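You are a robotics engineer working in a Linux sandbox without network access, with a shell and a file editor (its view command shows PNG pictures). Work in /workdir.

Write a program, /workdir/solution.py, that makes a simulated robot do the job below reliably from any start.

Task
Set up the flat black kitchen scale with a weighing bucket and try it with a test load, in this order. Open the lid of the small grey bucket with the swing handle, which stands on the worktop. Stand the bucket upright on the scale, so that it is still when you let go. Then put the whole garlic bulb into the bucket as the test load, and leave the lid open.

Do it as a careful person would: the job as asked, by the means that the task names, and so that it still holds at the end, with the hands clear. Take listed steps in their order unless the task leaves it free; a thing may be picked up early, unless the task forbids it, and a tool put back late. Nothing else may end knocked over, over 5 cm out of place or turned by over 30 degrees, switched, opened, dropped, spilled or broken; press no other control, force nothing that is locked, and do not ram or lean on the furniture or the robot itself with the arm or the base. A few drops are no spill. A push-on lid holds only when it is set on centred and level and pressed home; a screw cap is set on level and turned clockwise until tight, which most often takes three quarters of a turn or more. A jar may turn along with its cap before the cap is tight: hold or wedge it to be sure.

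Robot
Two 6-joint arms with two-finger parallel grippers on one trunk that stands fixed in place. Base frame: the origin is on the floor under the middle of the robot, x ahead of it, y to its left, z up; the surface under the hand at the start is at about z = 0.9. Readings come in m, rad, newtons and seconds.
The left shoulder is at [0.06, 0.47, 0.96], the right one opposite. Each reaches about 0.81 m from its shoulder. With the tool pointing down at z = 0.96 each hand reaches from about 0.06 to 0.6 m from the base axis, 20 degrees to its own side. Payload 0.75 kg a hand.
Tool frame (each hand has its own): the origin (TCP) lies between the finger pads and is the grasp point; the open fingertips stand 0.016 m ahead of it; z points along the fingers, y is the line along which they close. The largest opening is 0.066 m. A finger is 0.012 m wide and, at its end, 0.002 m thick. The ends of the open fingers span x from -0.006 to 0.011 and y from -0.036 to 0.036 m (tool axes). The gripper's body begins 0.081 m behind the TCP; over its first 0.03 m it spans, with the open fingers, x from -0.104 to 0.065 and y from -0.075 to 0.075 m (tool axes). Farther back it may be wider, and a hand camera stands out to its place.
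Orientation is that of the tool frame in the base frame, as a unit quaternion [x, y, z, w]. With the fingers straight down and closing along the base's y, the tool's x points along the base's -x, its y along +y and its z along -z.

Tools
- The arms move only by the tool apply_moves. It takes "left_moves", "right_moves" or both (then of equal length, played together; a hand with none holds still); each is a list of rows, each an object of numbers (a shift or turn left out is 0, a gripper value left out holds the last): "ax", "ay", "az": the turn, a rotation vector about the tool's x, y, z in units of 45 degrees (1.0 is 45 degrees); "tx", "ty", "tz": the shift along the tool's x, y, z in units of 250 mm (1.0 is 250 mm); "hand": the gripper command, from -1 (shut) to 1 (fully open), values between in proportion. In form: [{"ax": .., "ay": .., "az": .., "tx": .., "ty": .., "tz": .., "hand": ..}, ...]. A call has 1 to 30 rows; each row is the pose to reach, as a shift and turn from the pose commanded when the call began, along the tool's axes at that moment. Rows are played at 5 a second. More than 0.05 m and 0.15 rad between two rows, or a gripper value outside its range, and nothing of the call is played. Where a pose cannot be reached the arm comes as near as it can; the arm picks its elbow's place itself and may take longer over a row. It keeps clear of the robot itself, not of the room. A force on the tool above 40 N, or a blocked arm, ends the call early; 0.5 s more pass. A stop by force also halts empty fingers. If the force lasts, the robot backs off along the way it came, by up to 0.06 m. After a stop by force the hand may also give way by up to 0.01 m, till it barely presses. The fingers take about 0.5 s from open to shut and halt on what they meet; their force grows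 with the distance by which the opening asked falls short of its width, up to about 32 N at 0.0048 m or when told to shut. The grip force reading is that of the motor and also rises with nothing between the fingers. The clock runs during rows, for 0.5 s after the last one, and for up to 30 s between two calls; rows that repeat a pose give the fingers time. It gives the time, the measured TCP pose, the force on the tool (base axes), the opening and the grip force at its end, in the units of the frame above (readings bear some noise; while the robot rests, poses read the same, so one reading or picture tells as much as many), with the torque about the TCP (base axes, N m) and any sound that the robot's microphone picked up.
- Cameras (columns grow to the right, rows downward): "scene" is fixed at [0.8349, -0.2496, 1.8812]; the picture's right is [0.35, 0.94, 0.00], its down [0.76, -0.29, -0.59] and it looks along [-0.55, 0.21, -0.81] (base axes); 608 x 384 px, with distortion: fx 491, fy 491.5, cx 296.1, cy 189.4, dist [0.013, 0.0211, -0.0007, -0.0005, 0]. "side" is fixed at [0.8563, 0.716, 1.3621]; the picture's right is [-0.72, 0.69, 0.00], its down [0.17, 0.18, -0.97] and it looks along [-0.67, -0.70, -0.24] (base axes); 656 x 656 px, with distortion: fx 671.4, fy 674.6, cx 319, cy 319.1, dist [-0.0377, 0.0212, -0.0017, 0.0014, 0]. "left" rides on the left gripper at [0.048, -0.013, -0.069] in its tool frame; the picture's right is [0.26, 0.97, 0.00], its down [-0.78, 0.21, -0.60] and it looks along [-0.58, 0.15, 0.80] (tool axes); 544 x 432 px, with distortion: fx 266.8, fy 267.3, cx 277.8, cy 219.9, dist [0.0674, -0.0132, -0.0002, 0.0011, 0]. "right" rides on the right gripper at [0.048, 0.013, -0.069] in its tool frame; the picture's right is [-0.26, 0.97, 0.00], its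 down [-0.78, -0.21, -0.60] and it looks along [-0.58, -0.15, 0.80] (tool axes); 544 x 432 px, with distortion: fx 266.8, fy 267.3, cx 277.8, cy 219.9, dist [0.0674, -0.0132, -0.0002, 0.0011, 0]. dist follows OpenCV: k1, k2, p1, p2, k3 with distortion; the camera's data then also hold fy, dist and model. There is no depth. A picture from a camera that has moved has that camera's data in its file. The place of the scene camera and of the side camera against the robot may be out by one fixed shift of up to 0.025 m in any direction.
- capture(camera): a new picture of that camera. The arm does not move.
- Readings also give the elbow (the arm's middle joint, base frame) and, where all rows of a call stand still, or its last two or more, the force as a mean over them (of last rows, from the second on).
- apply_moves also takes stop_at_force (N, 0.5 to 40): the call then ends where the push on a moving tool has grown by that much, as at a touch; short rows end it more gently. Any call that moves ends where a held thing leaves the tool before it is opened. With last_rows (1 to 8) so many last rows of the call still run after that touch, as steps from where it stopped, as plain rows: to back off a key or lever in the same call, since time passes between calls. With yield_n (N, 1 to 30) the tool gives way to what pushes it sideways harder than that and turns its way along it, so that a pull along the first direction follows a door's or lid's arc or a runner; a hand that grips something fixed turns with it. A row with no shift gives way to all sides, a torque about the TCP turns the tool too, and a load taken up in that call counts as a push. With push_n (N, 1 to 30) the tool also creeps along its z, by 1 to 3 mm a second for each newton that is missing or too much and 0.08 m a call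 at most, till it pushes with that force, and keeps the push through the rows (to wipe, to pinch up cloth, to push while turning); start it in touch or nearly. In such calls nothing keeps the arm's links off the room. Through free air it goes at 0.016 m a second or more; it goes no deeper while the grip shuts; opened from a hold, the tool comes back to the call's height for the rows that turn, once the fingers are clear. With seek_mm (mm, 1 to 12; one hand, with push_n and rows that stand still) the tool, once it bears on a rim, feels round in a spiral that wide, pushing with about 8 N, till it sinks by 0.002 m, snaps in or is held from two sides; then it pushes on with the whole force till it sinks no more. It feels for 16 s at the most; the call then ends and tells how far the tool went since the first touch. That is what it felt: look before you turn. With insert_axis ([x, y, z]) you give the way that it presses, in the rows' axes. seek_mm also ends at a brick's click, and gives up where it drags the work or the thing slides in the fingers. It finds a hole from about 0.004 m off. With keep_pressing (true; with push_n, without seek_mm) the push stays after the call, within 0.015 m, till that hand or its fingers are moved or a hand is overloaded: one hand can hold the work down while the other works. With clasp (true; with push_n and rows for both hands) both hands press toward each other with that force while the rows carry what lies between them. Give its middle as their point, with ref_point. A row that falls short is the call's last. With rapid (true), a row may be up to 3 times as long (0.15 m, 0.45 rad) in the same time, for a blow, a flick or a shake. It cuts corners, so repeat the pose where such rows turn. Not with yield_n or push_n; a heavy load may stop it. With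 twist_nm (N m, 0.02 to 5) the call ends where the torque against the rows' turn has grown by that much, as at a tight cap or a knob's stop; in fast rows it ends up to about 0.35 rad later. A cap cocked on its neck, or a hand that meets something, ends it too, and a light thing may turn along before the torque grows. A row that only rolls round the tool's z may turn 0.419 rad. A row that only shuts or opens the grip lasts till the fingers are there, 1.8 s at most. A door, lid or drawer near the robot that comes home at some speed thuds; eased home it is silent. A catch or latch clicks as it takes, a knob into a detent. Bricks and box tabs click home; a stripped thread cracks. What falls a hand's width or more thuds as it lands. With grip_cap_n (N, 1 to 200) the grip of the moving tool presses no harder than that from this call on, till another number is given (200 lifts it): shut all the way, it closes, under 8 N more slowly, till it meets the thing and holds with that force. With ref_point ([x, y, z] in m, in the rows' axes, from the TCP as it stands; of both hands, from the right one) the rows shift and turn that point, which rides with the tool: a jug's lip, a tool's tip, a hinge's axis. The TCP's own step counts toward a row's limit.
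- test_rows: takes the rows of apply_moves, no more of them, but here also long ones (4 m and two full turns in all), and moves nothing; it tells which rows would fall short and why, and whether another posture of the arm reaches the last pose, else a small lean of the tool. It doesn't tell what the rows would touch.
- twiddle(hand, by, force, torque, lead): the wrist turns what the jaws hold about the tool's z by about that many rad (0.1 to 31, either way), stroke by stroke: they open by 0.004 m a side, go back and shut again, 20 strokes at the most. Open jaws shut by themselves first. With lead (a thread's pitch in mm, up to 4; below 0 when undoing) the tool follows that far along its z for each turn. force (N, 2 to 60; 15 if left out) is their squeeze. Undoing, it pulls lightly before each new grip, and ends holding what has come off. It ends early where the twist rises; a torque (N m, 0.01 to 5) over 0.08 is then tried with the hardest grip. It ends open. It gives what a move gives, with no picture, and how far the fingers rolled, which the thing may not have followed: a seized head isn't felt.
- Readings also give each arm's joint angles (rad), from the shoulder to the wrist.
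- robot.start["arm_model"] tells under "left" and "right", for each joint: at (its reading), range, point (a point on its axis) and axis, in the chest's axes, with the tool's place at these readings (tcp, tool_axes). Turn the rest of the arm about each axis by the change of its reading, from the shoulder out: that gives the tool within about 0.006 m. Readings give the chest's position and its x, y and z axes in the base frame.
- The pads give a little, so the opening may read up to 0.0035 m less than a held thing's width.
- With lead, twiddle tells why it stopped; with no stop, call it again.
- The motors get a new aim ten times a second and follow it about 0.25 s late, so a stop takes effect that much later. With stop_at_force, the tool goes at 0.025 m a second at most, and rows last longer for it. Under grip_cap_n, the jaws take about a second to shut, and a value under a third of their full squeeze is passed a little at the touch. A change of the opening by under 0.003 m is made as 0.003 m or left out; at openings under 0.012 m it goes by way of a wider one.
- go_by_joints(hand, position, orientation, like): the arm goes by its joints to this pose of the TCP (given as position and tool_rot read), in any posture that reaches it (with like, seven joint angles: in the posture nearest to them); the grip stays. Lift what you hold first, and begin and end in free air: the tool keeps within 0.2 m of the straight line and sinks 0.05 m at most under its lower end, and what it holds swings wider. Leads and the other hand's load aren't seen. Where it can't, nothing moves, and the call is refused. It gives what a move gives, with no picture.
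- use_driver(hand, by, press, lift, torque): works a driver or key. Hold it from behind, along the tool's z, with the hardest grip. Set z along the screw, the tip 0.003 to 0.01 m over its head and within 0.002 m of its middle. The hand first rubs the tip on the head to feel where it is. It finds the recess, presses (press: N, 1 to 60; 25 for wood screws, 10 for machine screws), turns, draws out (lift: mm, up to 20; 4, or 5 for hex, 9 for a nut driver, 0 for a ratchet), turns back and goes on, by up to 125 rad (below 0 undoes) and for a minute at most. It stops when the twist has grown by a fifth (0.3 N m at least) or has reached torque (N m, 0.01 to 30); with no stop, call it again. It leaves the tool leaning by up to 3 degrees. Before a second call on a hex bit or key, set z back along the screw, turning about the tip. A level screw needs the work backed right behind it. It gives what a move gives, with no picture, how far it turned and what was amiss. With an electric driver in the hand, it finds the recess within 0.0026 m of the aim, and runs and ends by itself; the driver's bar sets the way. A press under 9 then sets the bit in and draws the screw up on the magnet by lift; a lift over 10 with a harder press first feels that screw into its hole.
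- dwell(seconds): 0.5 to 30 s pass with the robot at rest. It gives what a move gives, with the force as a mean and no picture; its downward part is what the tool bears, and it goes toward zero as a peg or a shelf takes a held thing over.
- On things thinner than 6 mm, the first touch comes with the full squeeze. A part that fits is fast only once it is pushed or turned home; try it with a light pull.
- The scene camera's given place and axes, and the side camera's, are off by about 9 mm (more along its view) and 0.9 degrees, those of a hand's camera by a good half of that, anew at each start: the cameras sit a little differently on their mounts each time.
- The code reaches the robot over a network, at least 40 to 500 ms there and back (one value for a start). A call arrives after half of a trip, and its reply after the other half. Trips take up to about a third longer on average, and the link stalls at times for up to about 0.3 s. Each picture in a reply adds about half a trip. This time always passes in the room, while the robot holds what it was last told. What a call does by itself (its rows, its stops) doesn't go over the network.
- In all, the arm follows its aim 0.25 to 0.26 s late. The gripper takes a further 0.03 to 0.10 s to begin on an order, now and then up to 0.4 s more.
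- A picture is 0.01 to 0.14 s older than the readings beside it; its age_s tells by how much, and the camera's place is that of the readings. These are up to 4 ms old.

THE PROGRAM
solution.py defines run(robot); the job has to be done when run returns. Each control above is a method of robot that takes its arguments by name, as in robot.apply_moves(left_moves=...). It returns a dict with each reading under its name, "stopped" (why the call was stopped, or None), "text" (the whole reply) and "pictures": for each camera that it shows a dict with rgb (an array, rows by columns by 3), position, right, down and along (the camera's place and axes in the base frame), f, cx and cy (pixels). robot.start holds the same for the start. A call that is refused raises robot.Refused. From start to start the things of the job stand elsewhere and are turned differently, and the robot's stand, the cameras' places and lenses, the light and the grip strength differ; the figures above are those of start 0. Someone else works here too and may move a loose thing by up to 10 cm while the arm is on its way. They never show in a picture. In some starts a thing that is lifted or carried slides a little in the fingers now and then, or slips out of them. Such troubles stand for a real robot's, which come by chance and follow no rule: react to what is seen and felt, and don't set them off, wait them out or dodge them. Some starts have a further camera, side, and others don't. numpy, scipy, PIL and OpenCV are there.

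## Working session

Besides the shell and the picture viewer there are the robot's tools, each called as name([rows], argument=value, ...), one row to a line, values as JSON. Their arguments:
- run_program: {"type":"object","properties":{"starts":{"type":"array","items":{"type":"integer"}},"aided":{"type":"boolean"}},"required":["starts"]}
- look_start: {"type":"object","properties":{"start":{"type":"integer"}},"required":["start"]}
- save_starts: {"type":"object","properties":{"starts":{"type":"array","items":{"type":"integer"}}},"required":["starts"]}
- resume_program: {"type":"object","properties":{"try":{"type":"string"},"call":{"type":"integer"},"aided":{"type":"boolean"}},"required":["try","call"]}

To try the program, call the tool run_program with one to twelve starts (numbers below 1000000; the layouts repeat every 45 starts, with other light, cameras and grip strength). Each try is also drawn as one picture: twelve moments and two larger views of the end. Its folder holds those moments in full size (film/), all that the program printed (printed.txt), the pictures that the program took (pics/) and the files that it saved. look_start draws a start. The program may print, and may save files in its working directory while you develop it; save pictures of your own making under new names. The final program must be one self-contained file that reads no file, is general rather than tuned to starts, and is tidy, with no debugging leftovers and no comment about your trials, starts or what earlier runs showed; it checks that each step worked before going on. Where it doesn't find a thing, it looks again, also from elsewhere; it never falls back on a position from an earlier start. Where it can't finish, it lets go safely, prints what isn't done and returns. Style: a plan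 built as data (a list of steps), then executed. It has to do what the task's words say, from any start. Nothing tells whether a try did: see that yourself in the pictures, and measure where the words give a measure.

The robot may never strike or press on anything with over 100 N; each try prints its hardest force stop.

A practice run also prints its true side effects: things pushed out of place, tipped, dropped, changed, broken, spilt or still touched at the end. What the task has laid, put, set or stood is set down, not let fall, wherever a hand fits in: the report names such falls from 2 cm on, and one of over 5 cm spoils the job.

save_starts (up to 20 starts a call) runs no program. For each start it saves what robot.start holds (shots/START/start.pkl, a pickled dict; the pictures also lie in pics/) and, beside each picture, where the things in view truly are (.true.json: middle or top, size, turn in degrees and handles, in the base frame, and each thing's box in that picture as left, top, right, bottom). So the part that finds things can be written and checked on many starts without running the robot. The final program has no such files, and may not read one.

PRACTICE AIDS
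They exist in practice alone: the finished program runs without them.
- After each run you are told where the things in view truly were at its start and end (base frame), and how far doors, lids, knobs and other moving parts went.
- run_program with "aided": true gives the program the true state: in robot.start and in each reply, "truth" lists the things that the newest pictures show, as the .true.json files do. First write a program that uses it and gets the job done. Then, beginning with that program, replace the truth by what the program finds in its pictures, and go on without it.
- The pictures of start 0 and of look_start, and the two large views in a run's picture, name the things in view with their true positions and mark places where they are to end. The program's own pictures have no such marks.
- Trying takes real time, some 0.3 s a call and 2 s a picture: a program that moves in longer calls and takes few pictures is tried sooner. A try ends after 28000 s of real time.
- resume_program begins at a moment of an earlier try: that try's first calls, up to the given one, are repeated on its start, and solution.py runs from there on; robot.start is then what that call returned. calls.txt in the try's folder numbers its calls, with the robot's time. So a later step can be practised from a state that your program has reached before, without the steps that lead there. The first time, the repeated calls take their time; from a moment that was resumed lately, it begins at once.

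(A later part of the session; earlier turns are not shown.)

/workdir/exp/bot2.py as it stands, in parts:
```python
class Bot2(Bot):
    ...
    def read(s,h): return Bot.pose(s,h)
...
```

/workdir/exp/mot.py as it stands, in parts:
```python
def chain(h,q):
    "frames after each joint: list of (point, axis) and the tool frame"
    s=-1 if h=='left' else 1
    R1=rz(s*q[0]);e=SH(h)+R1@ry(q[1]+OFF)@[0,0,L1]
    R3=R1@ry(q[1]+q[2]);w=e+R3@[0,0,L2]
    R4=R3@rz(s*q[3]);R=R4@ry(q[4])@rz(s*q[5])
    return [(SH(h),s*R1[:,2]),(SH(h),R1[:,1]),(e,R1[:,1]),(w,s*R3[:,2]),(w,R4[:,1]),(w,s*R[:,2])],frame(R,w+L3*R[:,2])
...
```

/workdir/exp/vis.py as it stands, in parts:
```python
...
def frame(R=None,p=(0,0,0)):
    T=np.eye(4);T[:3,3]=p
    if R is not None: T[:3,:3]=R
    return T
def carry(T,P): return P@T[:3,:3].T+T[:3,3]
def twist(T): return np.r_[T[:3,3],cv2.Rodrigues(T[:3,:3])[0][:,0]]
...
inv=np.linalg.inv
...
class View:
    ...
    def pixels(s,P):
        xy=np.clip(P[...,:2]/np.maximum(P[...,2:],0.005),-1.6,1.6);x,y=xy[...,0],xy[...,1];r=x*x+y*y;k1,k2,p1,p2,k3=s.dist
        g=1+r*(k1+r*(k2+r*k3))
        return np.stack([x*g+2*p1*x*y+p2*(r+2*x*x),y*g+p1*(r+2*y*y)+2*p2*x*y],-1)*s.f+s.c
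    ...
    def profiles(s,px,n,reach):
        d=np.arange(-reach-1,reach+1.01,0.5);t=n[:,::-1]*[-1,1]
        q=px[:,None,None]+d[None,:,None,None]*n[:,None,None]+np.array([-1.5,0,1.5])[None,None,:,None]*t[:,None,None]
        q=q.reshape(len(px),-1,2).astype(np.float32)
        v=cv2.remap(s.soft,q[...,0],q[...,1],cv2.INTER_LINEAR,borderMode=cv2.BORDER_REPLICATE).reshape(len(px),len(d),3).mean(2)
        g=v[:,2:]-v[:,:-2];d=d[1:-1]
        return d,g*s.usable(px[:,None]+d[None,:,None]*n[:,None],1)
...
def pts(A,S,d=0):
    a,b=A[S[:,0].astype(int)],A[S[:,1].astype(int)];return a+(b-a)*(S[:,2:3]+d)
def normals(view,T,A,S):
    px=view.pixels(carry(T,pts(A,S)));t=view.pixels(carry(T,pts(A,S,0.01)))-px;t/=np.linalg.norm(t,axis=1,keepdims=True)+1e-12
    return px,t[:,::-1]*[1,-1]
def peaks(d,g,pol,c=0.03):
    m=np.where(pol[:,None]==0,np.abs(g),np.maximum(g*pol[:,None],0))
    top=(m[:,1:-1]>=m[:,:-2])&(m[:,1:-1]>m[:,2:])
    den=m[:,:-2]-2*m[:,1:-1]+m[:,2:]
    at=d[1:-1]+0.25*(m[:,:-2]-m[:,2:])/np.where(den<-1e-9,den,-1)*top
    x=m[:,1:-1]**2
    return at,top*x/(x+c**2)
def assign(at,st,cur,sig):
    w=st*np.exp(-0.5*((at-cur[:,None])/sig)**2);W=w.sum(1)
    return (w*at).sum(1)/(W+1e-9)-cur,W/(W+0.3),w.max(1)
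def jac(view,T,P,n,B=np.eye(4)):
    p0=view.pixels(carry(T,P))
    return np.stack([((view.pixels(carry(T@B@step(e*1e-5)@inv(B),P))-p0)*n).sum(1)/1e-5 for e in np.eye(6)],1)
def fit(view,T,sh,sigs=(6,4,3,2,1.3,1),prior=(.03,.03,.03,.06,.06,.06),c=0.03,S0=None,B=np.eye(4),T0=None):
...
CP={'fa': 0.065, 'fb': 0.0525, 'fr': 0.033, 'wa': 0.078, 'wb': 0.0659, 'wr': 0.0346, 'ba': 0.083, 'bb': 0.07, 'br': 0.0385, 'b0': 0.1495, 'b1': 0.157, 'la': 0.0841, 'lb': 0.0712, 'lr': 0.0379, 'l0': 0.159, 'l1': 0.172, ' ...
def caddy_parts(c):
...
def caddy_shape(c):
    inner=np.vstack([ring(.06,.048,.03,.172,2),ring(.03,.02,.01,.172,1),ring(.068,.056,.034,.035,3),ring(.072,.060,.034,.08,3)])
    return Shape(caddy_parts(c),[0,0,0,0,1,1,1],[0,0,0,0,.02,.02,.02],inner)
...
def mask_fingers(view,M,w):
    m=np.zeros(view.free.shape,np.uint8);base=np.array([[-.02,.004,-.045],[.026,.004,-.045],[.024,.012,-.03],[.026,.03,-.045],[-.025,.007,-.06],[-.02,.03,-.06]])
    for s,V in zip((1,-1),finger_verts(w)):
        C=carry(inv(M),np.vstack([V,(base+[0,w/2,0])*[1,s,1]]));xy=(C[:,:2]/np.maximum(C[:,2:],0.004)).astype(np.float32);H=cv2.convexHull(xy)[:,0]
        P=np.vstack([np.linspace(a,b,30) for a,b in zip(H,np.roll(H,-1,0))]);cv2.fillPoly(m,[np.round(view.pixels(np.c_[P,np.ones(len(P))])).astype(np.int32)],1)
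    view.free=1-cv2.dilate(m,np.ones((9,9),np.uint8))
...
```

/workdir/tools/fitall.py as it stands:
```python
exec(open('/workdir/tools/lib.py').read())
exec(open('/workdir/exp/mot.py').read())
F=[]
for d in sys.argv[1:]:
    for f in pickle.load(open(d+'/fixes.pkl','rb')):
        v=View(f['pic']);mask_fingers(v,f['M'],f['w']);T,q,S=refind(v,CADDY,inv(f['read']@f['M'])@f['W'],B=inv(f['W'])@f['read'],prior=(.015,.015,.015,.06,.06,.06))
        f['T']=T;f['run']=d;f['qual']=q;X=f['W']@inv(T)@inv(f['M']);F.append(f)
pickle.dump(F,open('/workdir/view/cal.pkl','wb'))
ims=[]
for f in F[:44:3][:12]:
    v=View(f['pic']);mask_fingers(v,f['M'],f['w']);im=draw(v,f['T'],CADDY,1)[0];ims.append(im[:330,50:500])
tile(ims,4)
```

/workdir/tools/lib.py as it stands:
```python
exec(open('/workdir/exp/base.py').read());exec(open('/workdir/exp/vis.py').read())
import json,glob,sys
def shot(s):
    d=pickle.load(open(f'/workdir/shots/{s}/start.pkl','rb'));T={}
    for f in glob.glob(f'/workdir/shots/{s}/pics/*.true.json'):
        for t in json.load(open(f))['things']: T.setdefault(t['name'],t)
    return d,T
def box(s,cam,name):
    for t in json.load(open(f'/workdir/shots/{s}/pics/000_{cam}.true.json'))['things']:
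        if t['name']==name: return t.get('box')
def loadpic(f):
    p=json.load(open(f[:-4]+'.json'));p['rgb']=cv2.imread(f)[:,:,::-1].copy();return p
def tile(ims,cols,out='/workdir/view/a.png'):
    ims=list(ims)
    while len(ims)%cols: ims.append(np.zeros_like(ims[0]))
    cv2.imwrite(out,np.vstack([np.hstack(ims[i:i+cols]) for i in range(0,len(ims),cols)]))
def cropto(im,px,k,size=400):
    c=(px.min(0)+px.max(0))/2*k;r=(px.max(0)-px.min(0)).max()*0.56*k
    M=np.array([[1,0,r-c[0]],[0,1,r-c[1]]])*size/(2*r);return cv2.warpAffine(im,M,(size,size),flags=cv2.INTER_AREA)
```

View /workdir/view/a.png

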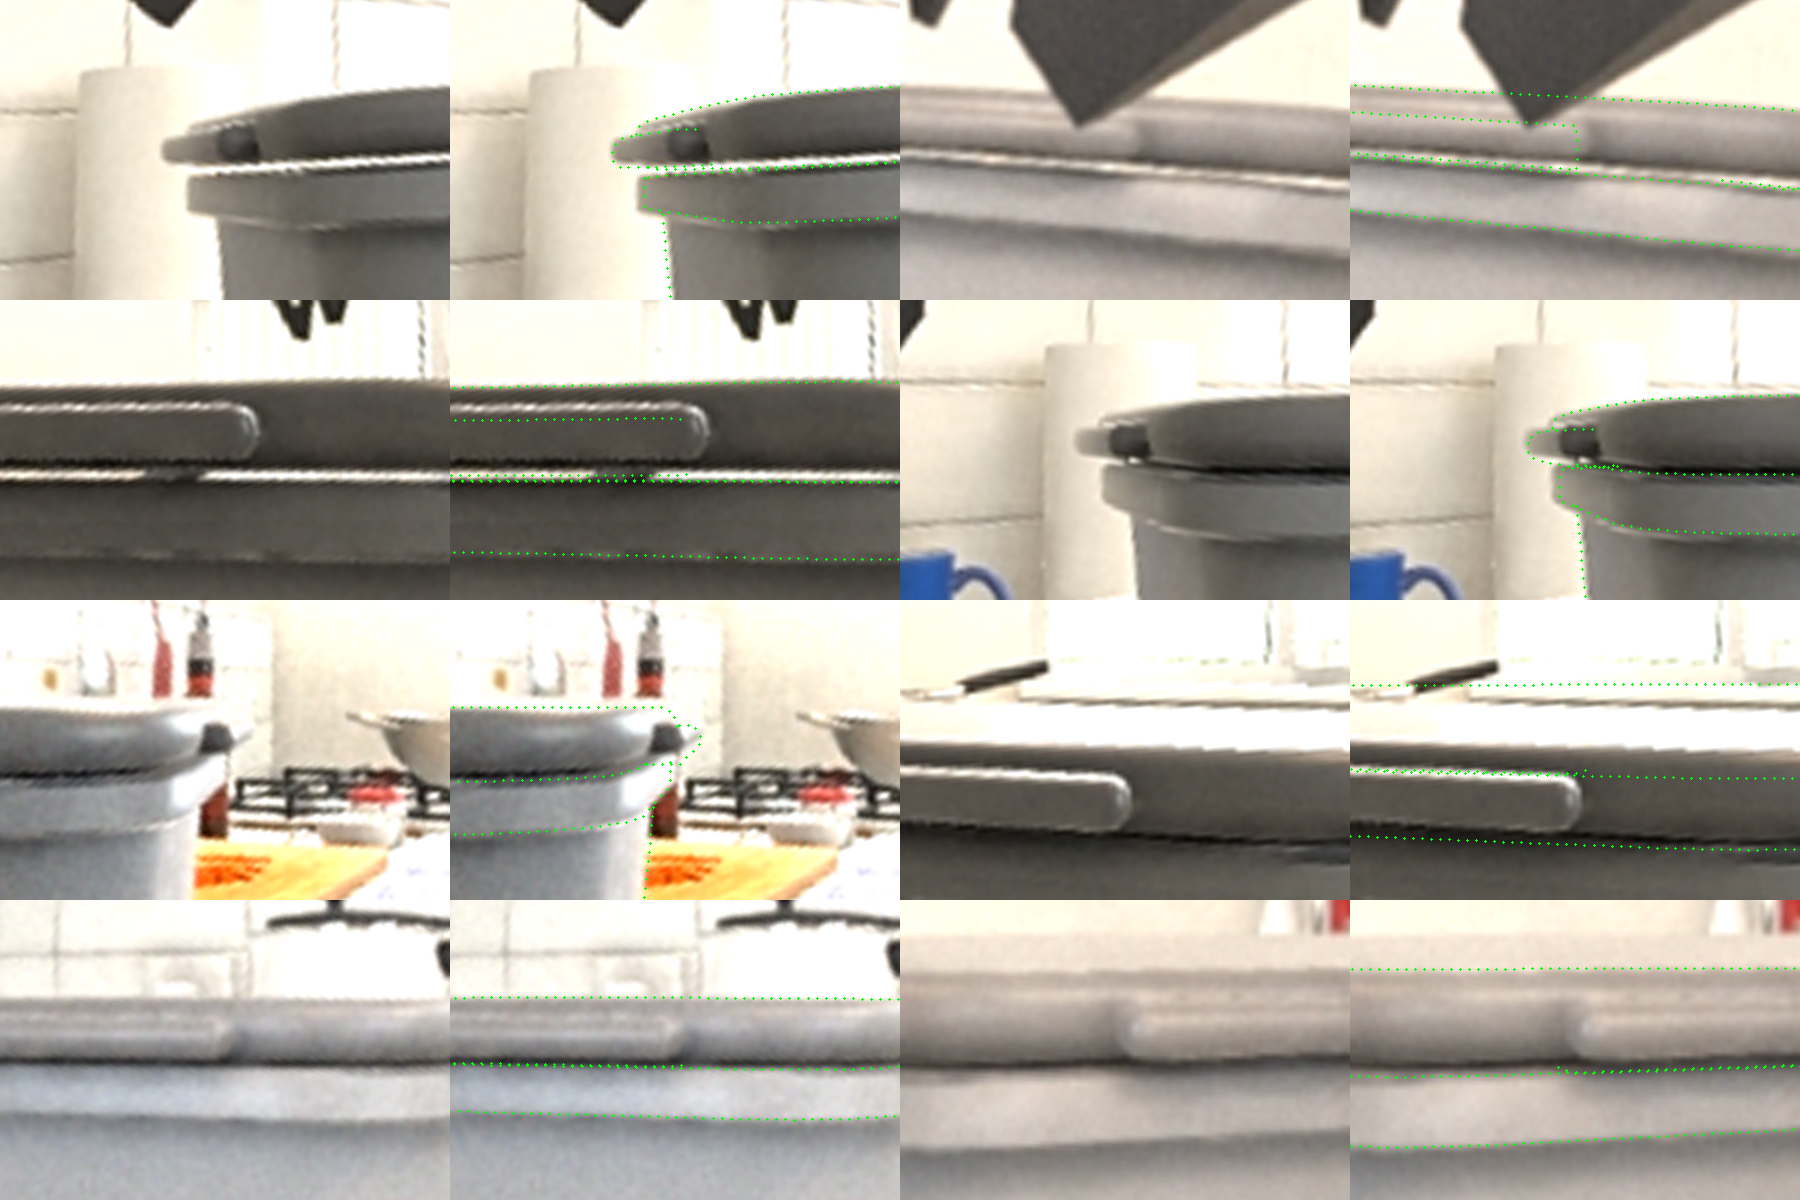

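```bash
cd /workdir && cat > tools/bundle.py <<'EOF'
exec(open('/workdir/tools/lib.py').read())
F=pickle.load(open('/workdir/view/cal.pkl','rb'));c=dict(CP);c['b1']=.158;c['b0']=.148;c['l0']=.1595;c['t0']=.1605
free=[k for k in c if k not in('ba','bb','b1','hz','hr')]
V=[]
for f in F:
    v=View(f['pic']);mask_fingers(v,f['M'],f['w']);V.append(v)
for it,sig in enumerate([2,1.5,1.3,1.3,1,1,1]):
    sh=caddy_shape(c);dA=[(np.vstack(caddy_parts({**c,k:c[k]+1e-5}))-sh.A) for k in free];H=np.eye(len(free))/.002**2;g=np.zeros(len(free));Q=[]
    for f,v in zip(F,V):
        T,q,S=fit(v,f['T'],sh,(2,sig),(.02,.02,.02,.1,.1,.1));f['T']=T;f['qual']=q;Q.append(q)
        if q<0.3: continue
        px,n=normals(v,T,sh.A,S);at,st=peaks(*v.profiles(px,n,4),sh.pol[S[:,3].astype(int)]);r,w,W=assign(at,st,np.zeros(len(S)),sig)
        J=jac(v,T,pts(sh.A,S),n);K=np.stack([((v.pixels(carry(T,pts(sh.A+d,S)))-px)*n).sum(1)/1e-5 for d in dA],1)
        A=J.T@(J*w[:,None])+np.eye(6)*1e2;B=J.T@(K*w[:,None]);H+=K.T@(K*w[:,None])-B.T@np.linalg.solve(A,B);g+=K.T@(w*r)-B.T@np.linalg.solve(A,J.T@(w*r))
    x=np.linalg.solve(H,g)*1.3
    for k,d in zip(free,x): c[k]+=d
    print(it,np.mean(Q),np.abs(x).max())
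print({k:round(float(v),4) for k,v in c.items()});pickle.dump(F,open('/workdir/view/cal2.pkl','wb'))
print(np.round(sorted(Q)[:12],2))
EOF
time python3 tools/bundle.py
```

```text
0 0.7078186950807008 0.001440764083211654
1 0.7013044407905179 0.000917536609335144
2 0.708964871764934 0.0006235859879598469
3 0.7318604962219218 0.00035997460522831163
4 0.7060891689181767 0.0007509605949358783
5 0.7111864635329361 0.0005050001980249365
6 0.7129063318485411 0.00032232418798086256
{'fa': 0.0644, 'fb': 0.0514, 'fr': 0.0337, 'wa': 0.0762, 'wb': 0.0634, 'wr': 0.0343, 'ba': 0.083, 'bb': 0.07, 'br': 0.0405, 'b0': 0.1488, 'b1': 0.158, 'la': 0.0841, 'lb': 0.0712, 'lr': 0.0401, 'l0': 0.1598, 'l1': 0.1714, 'ch': 0.0042, 'ta': 0.0336, 'tb': 0.0779, 't0': 0.1607, 't1': 0.1676, 'hx': 0.0921, 'ht': 0.0019, 'hw': 0.0062, 'hy': 0.1023, 'hr': 0.012, 'h0': 0.0052, 'hz': 0.13, 'ly': -0.0}
[0.5  0.51 0.51 0.52 0.52 0.55 0.56 0.58 0.58 0.58 0.58 0.58]
real	0m8.391s
user	0m8.198s
sys	0m0.380s
```

```bash
cd /workdir && python3 - <<'EOF'
import re
s=open('exp/vis.py').read()
new="CP={'fa': 0.0644, 'fb': 0.0514, 'fr': 0.0337, 'wa': 0.0762, 'wb': 0.0634, 'wr': 0.0343, 'ba': 0.083, 'bb': 0.07, 'br': 0.0405, 'b0': 0.1488, 'b1': 0.158, 'la': 0.0841, 'lb': 0.0712, 'lr': 0.0401, 'l0': 0.1598, 'l1': 0.1714, 'ch': 0.0042, 'ta': 0.0336, 'tb': 0.0779, 't0': 0.1607, 't1': 0.1676, 'hx': 0.0921, 'ht': 0.0019, 'hw': 0.0062, 'hy': 0.1023, 'hr': 0.012, 'h0': 0.0052, 'hz': 0.13, 'ly': 0.0}"
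s=re.sub(r"CP=\{.*\}",new,s);open('exp/vis.py','w').write(s)
EOF
python3 tools/fitall.py runs/009_start9 runs/009_start6 runs/009_start27; python3 tools/bundle.py | tail -3
cat > tools/errmodel.py <<'EOF'
exec(open('/workdir/tools/lib.py').read());exec(open('/workdir/exp/mot.py').read())
F=pickle.load(open('/workdir/view/cal2.pkl','rb'))
def jacq(h,q):
    J,T=chain(h,q);return np.array([np.r_[np.cross(a,T[:3,3]-p),a] for p,a in J]).T
def torque(h,q):
    J,T=chain(h,q);ms=[((J[1][0]+J[2][0])/2,1.1,2),((J[2][0]+J[3][0])/2,.7,3),(J[3][0],.6,4),(carry(T,np.array([-.005,0,-.125])),.9,6)]
    return np.array([sum(np.cross(c-p,[0,0,-9.81*m])@a for c,m,k in ms if j<k) for j,(p,a) in enumerate(J)])
for f in F:
    X=f['W']@inv(f['T'])@inv(f['M']);f['X']=X;R=f['read'];f['e']=np.r_[X[:3,3]-R[:3,3],twist(frame(X[:3,:3]@R[:3,:3].T))[3:]];f['J']=jacq(f['h'],f['q']);f['tau']=torque(f['h'],f['q'])
SC=np.r_[[1000]*3,[57.3]*3]
if __name__=='__main__':
  for key in sorted({(f['run'],f['h']) for f in F}):
    G=[f for f in F if (f['run'],f['h'])==key]
    if len(G)<10: continue
    E=np.array([f['e'] for f in G])*SC;print(key,'mean',E.mean(0).round(1),'sd',E.std(0).round(1))
    w=np.r_[[1/.002]*3,[1/.01]*3]
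    for name,feat in (('off',lambda f:f['J']),('off+tau',lambda f:np.c_[f['J'],f['J']*f['tau']]),('off+tau+sign',lambda f:np.c_[f['J'],f['J']*f['tau'],f['J']*np.tanh(f['tau']/.05)]),('off+tau+dir',lambda f:np.c_[f['J'],f['J']*f['tau'],f['J']*np.sign(f['q']-f['q_from'])])):
        A=np.vstack([feat(f)*w[:,None] for f in G]);y=np.concatenate([f['e']*w for f in G]);x=np.linalg.solve(A.T@A+np.eye(A.shape[1])/.05**2,A.T@y)
        r=np.array([f['e']-feat(f)@x for f in G])*SC;print('  ',name,'res',r.std(0).round(1),'x',(x*57.3).round(1))
EOF
python3 tools/errmodel.py
```

```text
6 0.7169572364035657 7.290544763485866e-05
{'fa': 0.0644, 'fb': 0.0514, 'fr': 0.0336, 'wa': 0.0761, 'wb': 0.0634, 'wr': 0.0341, 'ba': 0.083, 'bb': 0.07, 'br': 0.0404, 'b0': 0.1488, 'b1': 0.158, 'la': 0.0841, 'lb': 0.0711, 'lr': 0.04, 'l0': 0.1598, 'l1': 0.1714, 'ch': 0.0041, 'ta': 0.0336, 'tb': 0.0779, 't0': 0.1607, 't1': 0.1677, 'hx': 0.0921, 'ht': 0.0019, 'hw': 0.0061, 'hy': 0.1023, 'hr': 0.012, 'h0': 0.0047, 'hz': 0.13, 'ly': -0.0}
[0.5  0.53 0.54 0.57 0.57 0.57 0.57 0.58 0.59 0.6  0.6  0.6 ]
('runs/009_start27', 'left') mean [ 1.3  1.7 -1.5  0.6  0.3 -0.3] sd [1.6 1.8 2.2 0.6 0.4 1. ]
   off res [2.2 1.9 1.3 0.2 0.2 0.6] x [-0.4  0.3 -0.1  0.7  0.6 -1.1]
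   off+tau res [2.1 1.8 1.2 0.2 0.3 0.6] x [-0.4  0.5 -0.8  0.7  0.6 -1.   0.  -0.   0.1  0.1  0.3  1. ]
   off+tau+sign res [2.1 1.7 1.1 0.2 0.3 0.6] x [-0.4  0.2 -0.5  0.7  0.6 -1.   0.  -0.   0.1 -0.7 -0.1  0.   0.   0.2 -0.5  0.3  0.1  0.4]
   off+tau+dir res [2.1 1.8 1.1 0.2 0.3 0.6] x [-0.4  0.6 -0.8  0.7  0.7 -1.   0.  -0.   0.1 -0.   0.2  0.6  0.1  0.1  0.1  0.   0.   0.1]
('runs/009_start27', 'right') mean [-1.3  2.8  1.2  0.4 -0.4 -0.8] sd [5.5 4.1 2.3 0.9 0.7 1.2]
   off res [4.4 3.6 1.8 0.6 0.6 1.3] x [ 0.5 -0.4  0.4 -0.3 -1.4  1. ]
   off+tau res [4.4 3.6 1.8 0.6 0.6 1.2] x [ 0.5 -0.4  0.5 -0.2 -1.4  1.   0.  -0.  -0.   0.8  0.4  1.3]
   off+tau+sign res [4.5 3.6 1.8 0.6 0.6 1.2] x [ 0.5 -0.2  0.2 -0.2 -1.4  0.9  0.   0.  -0.   0.6  0.6  0.   0.  -0.2  0.2  0.1 -0.   0.4]
   off+tau+dir res [4.4 3.5 1.8 0.6 0.6 1.2] x [ 0.5 -0.4  0.2 -0.2 -1.4  1.   0.  -0.   0.   0.8  0.5  1.2  0.1  0.1  0.1  0.   0.1  0. ]
('runs/009_start6', 'right') mean [-0.5  1.8 -3.6 -1.6 -0.3 -1.1] sd [4.1 3.7 5.1 1.8 1.3 1.3]
   off res [2.4 2.6 1.2 0.9 0.4 0.7] x [ 1.1  0.2 -0.1 -3.  -0.1  2.5]
   off+tau res [2.3 2.6 1.1 0.9 0.4 0.7] x [ 1.1  0.3 -0.  -3.1 -0.1  2.5  0.  -0.  -0.  -0.3 -0.2  0.2]
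   off+tau+sign res [2.3 2.5 1.2 1.  0.4 0.7] x [ 1.1  0.1  0.  -3.1 -0.1  2.5  0.  -0.  -0.  -0.   0.2 -0.   0.   0.1  0.  -0.1 -0.1  0.1]
   off+tau+dir res [2.  2.4 1.2 0.9 0.4 0.7] x [ 1.1  0.2  0.4 -3.  -0.2  2.4  0.   0.  -0.1 -0.1 -0.2  0.1 -0.2 -0.1 -0.1 -0.  -0.1 -0. ]
('runs/009_start9', 'left') mean [ 3.2  5.   1.  -0.6  0.9 -0.7] sd [6.1 3.6 3.5 1.4 0.8 2.5]
   off res [5.2 2.2 3.3 0.8 0.4 2.3] x [-1.1  0.1 -0.4  1.9  1.4 -1.7]
   off+tau res [5.1 2.2 3.2 0.8 0.4 2.3] x [-1.1 -0.6 -3.7  2.   1.5 -1.7  0.   0.1  0.6 -0.2 -0.3  1. ]
   off+tau+sign res [5.  2.2 3.1 0.8 0.4 2.3] x [-1.1 -0.3 -2.1  2.   1.5 -1.8  0.   0.1  0.7  0.4  0.2 -0.1  0.  -0.3 -2.1 -0.2 -0.2  0.3]
   off+tau+dir res [4.8 2.  3.  0.9 0.4 2.3] x [-1.1 -0.8 -3.3  1.9  1.4 -1.7  0.   0.1  0.5 -0.3 -0.2  1.7 -0.1 -0.1  0.   0.1  0.1 -0.4]
('runs/009_start9', 'right') mean [ 3.1 -2.9 -1.1 -1.6 -0.8  2.2] sd [3.3 2.6 3.3 0.8 0.8 1.3]
   off res [1.1 2.1 2.2 0.5 0.3 0.3] x [-0.4  0.8 -1.  -0.3  2.1 -2.7]
   off+tau res [1.1 2.1 2.2 0.5 0.3 0.3] x [-0.4  0.9 -1.3 -0.3  2.1 -2.7  0.  -0.   0.  -0.1 -0.3 -0.4]
   off+tau+sign res [1.1 2.  2.2 0.5 0.3 0.3] x [-0.4  0.4 -0.7 -0.3  2.1 -2.7  0.  -0.   0.1  0.4 -0.1  0.1  0.   0.4 -0.7 -0.2 -0.1 -0.1]
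   off+tau+dir res [1.1 2.  2.1 0.5 0.4 0.3] x [-0.4  0.8 -1.3 -0.3  2.  -2.7  0.   0.   0.  -0.1 -0.1 -0.8 -0.1 -0.   0.1 -0.1  0.   0.1]
```

```bash
cd /workdir && cat > tools/errmodel2.py <<'EOF'
__name__='x';exec(open('/workdir/tools/errmodel.py').read())
def sk(v): return np.array([[0,-v[2],v[1]],[v[2],0,-v[0]],[-v[1],v[0],0]])
for key in sorted({(f['run'],f['h']) for f in F}):
    G=[f for f in F if (f['run'],f['h'])==key]
    if len(G)<10: continue
    print(key);w=np.r_[[1/.001]*3,[1/.005]*3]
    def mo(f): R=f['read'][:3,:3];return np.block([[R,0*R],[0*R,R]])
    def ba(f): d=f['read'][:3,3]-f['W'][:3,3];return np.block([[np.eye(3),-sk(d)],[np.zeros((3,3)),np.eye(3)]])
    for name,feat,pr in (('off',lambda f:f['J'],[.04]*6),('off+mount',lambda f:np.c_[f['J'],mo(f)],[.04]*6+[.005]*3+[.02]*3),('off+base',lambda f:np.c_[f['J'],ba(f)],[.04]*6+[.005]*3+[.02]*3),('off+m+b',lambda f:np.c_[f['J'],mo(f),ba(f)],[.04]*6+([.005]*3+[.02]*3)*2),
         ('off+m+b+tau',lambda f:np.c_[f['J'],mo(f),ba(f),f['J']*f['tau']],[.04]*6+([.005]*3+[.02]*3)*2+[.01]*6)):
        u=np.ones(len(G))
        for it in range(8):
            A=np.vstack([feat(f)*w[:,None]*k for f,k in zip(G,u)]);y=np.concatenate([f['e']*w*k for f,k in zip(G,u)]);x=np.linalg.solve(A.T@A+np.diag(1/np.array(pr)**2),A.T@y)
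            r=np.array([f['e']-feat(f)@x for f in G]);u=1/np.sqrt(1+((r*w)**2).sum(1)/12)
        print('  ',name,'mad',(1.48*np.median(np.abs(r*SC),0)).round(1),'x',(x[:6]*57.3).round(1),[(x[i:i+6]*(SC if i<18 else 57.3)).round(1) for i in range(6,len(x),6)])
    print('    worst',np.sort(np.linalg.norm(r[:,:3],axis=1)*1000)[::-1][:6].round(1),[F.index(G[i]) if 0 else [k for k,f in enumerate(F) if f is G[i]][0] for i in np.argsort(-np.linalg.norm(r[:,:3],axis=1))[:4]])
EOF
python3 tools/errmodel2.py
```

```text
('runs/009_start27', 'left')
   off mad [1.5 0.6 1.3 0.3 0.2 0.3] x [-0.4  0.2 -0.   0.8  0.6 -1.1] []
   off+mount mad [1.  0.7 0.6 0.2 0.2 0.3] x [-0.4  0.4 -0.1  0.7  0.6 -0.9] [array([-1. ,  0.2, -1.3,  0.2, -0.2,  0.2])]
   off+base mad [1.2 0.8 0.8 0.2 0.2 0.2] x [-0.5  0.5  0.2  0.9  0.5 -1.1] [array([ 0. ,  0.6,  4.3,  0.1, -0.2, -0.1])]
   off+m+b mad [0.8 0.5 0.7 0.2 0.1 0.2] x [-0.5  0.4  0.2  0.7  0.6 -0.8] [array([-0.9,  0. , -1. ,  0.1, -0.2,  0.2]), array([ 0.8, -0.5,  2.9,  0.1, -0.2, -0.1])]
   off+m+b+tau mad [0.6 0.6 0.7 0.2 0.1 0.2] x [-0.5  0.3 -0.   0.7  0.6 -0.8] [array([-0.9,  0. , -1.4,  0.2, -0.2,  0.2]), array([ 0.6, -0.1,  0.9,  0.2, -0.1, -0.1]), array([ 0. ,  0. ,  0. , -0.3, -0. ,  0. ])]
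    worst [12.3  3.2  2.9  1.7  1.7  1.6] [103, 100, 94, 109]
('runs/009_start27', 'right')
   off mad [1.6 0.9 1.1 0.2 0.2 0.4] x [ 0.4 -0.5  0.6 -0.2 -1.5  0.7] []
   off+mount mad [1.  0.5 1.2 0.2 0.2 0.4] x [ 0.4 -0.4  0.6 -0.3 -1.4  0.6] [array([-0.3,  0. , -0.9, -0.2, -0.2,  0.1])]
   off+base mad [1.  0.6 1.1 0.2 0.3 0.4] x [ 0.3 -0.3  0.3 -0.2 -1.4  0.6] [array([-1.6, -1. , -1. , -0.1,  0. , -0.1])]
   off+m+b mad [0.6 0.6 0.6 0.2 0.1 0.4] x [ 0.3 -0.4  0.2 -0.2 -1.3  0.6] [array([-0.4, -0.1, -1.4, -0.2, -0.2,  0.1]), array([-0.9, -0.6, -3.4, -0.3,  0. , -0. ])]
   off+m+b+tau mad [0.5 0.4 0.6 0.2 0.1 0.4] x [ 0.3 -0.6  0.3 -0.2 -1.3  0.6] [array([-0.4, -0.1, -1.5, -0.2, -0.2,  0.1]), array([-0.5, -0.2, -3.2, -0.2, -0. , -0. ]), array([ 0. ,  0. , -0. , -0. ,  0. ,  0.1])]
    worst [24.2  9.2  7.5  6.4  5.2  2.1] [71, 73, 72, 89]
('runs/009_start6', 'right')
   off mad [1.6 1.9 1.7 0.4 0.3 0.4] x [ 1.2  0.5 -0.4 -3.2  0.   2.5] []
   off+mount mad [1.2 1.1 1.  0.4 0.3 0.4] x [ 1.1  0.3 -0.3 -3.2  0.1  2. ] [array([-1.6,  0.1,  1.3, -0.1,  0.1,  0.5])]
   off+base mad [1.1 0.9 0.7 0.2 0.2 0.4] x [ 0.9 -0.1 -0.  -3.   0.1  2.2] [array([ 0.7,  2.3, -2.3, -0.3,  0.2, -0.2])]
   off+m+b mad [0.9 0.7 0.6 0.2 0.2 0.3] x [ 0.9 -0.1 -0.1 -3.1  0.2  1.8] [array([-0.9,  0.1, -0.7,  0. ,  0.1,  0.4]), array([ 0.7,  2.3, -3.5, -0.3,  0.2, -0.2])]
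   off+m+b+tau mad [0.9 0.6 0.5 0.2 0.1 0.3] x [ 0.9 -0.1  0.3 -3.1  0.2  1.8] [array([-0.9,  0.1, -0.6,  0. ,  0.1,  0.4]), array([ 0.9,  2.6, -2.8, -0.2,  0.2, -0.2]), array([ 0. , -0. , -0.1,  0.1,  0.1,  0. ])]
    worst [9.7 9.3 6.7 2.6 2.4 1.9] [62, 52, 51, 56]
('runs/009_start9', 'left')
   off mad [2.1 1.4 1.3 0.2 0.2 0.2] x [-1.  -0.1 -0.3  1.9  1.3 -1.3] []
   off+mount mad [1.  0.9 1.2 0.2 0.3 0.2] x [-1.  -0.3 -0.1  1.8  1.3 -1. ] [array([-1.3,  0.2,  1.3,  0.1, -0.2,  0.2])]
   off+base mad [1.6 1.  0.9 0.1 0.3 0.2] x [-0.8 -0.5  0.1  1.7  1.3 -1.3] [array([ 1.5, -1.4, -1.3, -0.1,  0.3,  0. ])]
   off+m+b mad [1.2 0.9 0.4 0.2 0.2 0.2] x [-0.8 -0.3  0.   1.6  1.3 -1. ] [array([-1.4,  0.1,  2.1,  0. , -0.2,  0.2]), array([-0.1,  0.4,  1.2, -0.2,  0.3,  0.1])]
   off+m+b+tau mad [1.1 0.7 0.4 0.2 0.2 0.2] x [-0.8 -0.5  0.1  1.6  1.2 -1. ] [array([-1.4,  0.2,  2.4,  0. , -0.2,  0.2]), array([ 0.5, -0.3,  3.1, -0.3,  0.2,  0.1]), array([ 0. ,  0. ,  0. ,  0.2,  0.2, -0.1])]
    worst [29.1  7.9  6.4  3.7  2.3  1.8] [35, 30, 39, 37]
('runs/009_start9', 'right')
   off mad [1.7 1.6 1.1 0.3 0.4 0.6] x [-0.4  0.9 -1.2 -0.2  2.1 -2.8] []
   off+mount mad [1.7 1.2 1.4 0.3 0.4 0.6] x [-0.4  0.8 -1.  -0.2  2.1 -2.2] [array([-1.3, -0.2,  0.3, -0.2,  0.2, -0.6])]
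   off+base mad [0.6 1.1 1.2 0.3 0.2 0.1] x [-0.1 -0.1 -0.2 -0.6  1.9 -2.2] [array([ 3. ,  2. , -1.5,  0.1,  0.3,  0.6])]
   off+m+b mad [0.8 0.5 0.6 0.2 0.2 0.1] x [-0.1  0.1 -0.3 -0.6  1.9 -1.8] [array([-1. ,  0.4,  0.2, -0.1,  0.1, -0.4]), array([ 2.7,  1.5, -0.8,  0.1,  0.2,  0.6])]
   off+m+b+tau mad [0.9 0.5 0.5 0.2 0.2 0.1] x [-0.1  0.1  0.1 -0.6  1.9 -1.8] [array([-1. ,  0.4,  0.2, -0.1,  0.1, -0.4]), array([ 2.7,  1.5, -0.9,  0.1,  0.2,  0.6]), array([ 0. , -0. , -0.1, -0. , -0. , -0. ])]
    worst [8.  5.  3.5 3.2 1.6 1.3] [17, 16, 10, 11]
```

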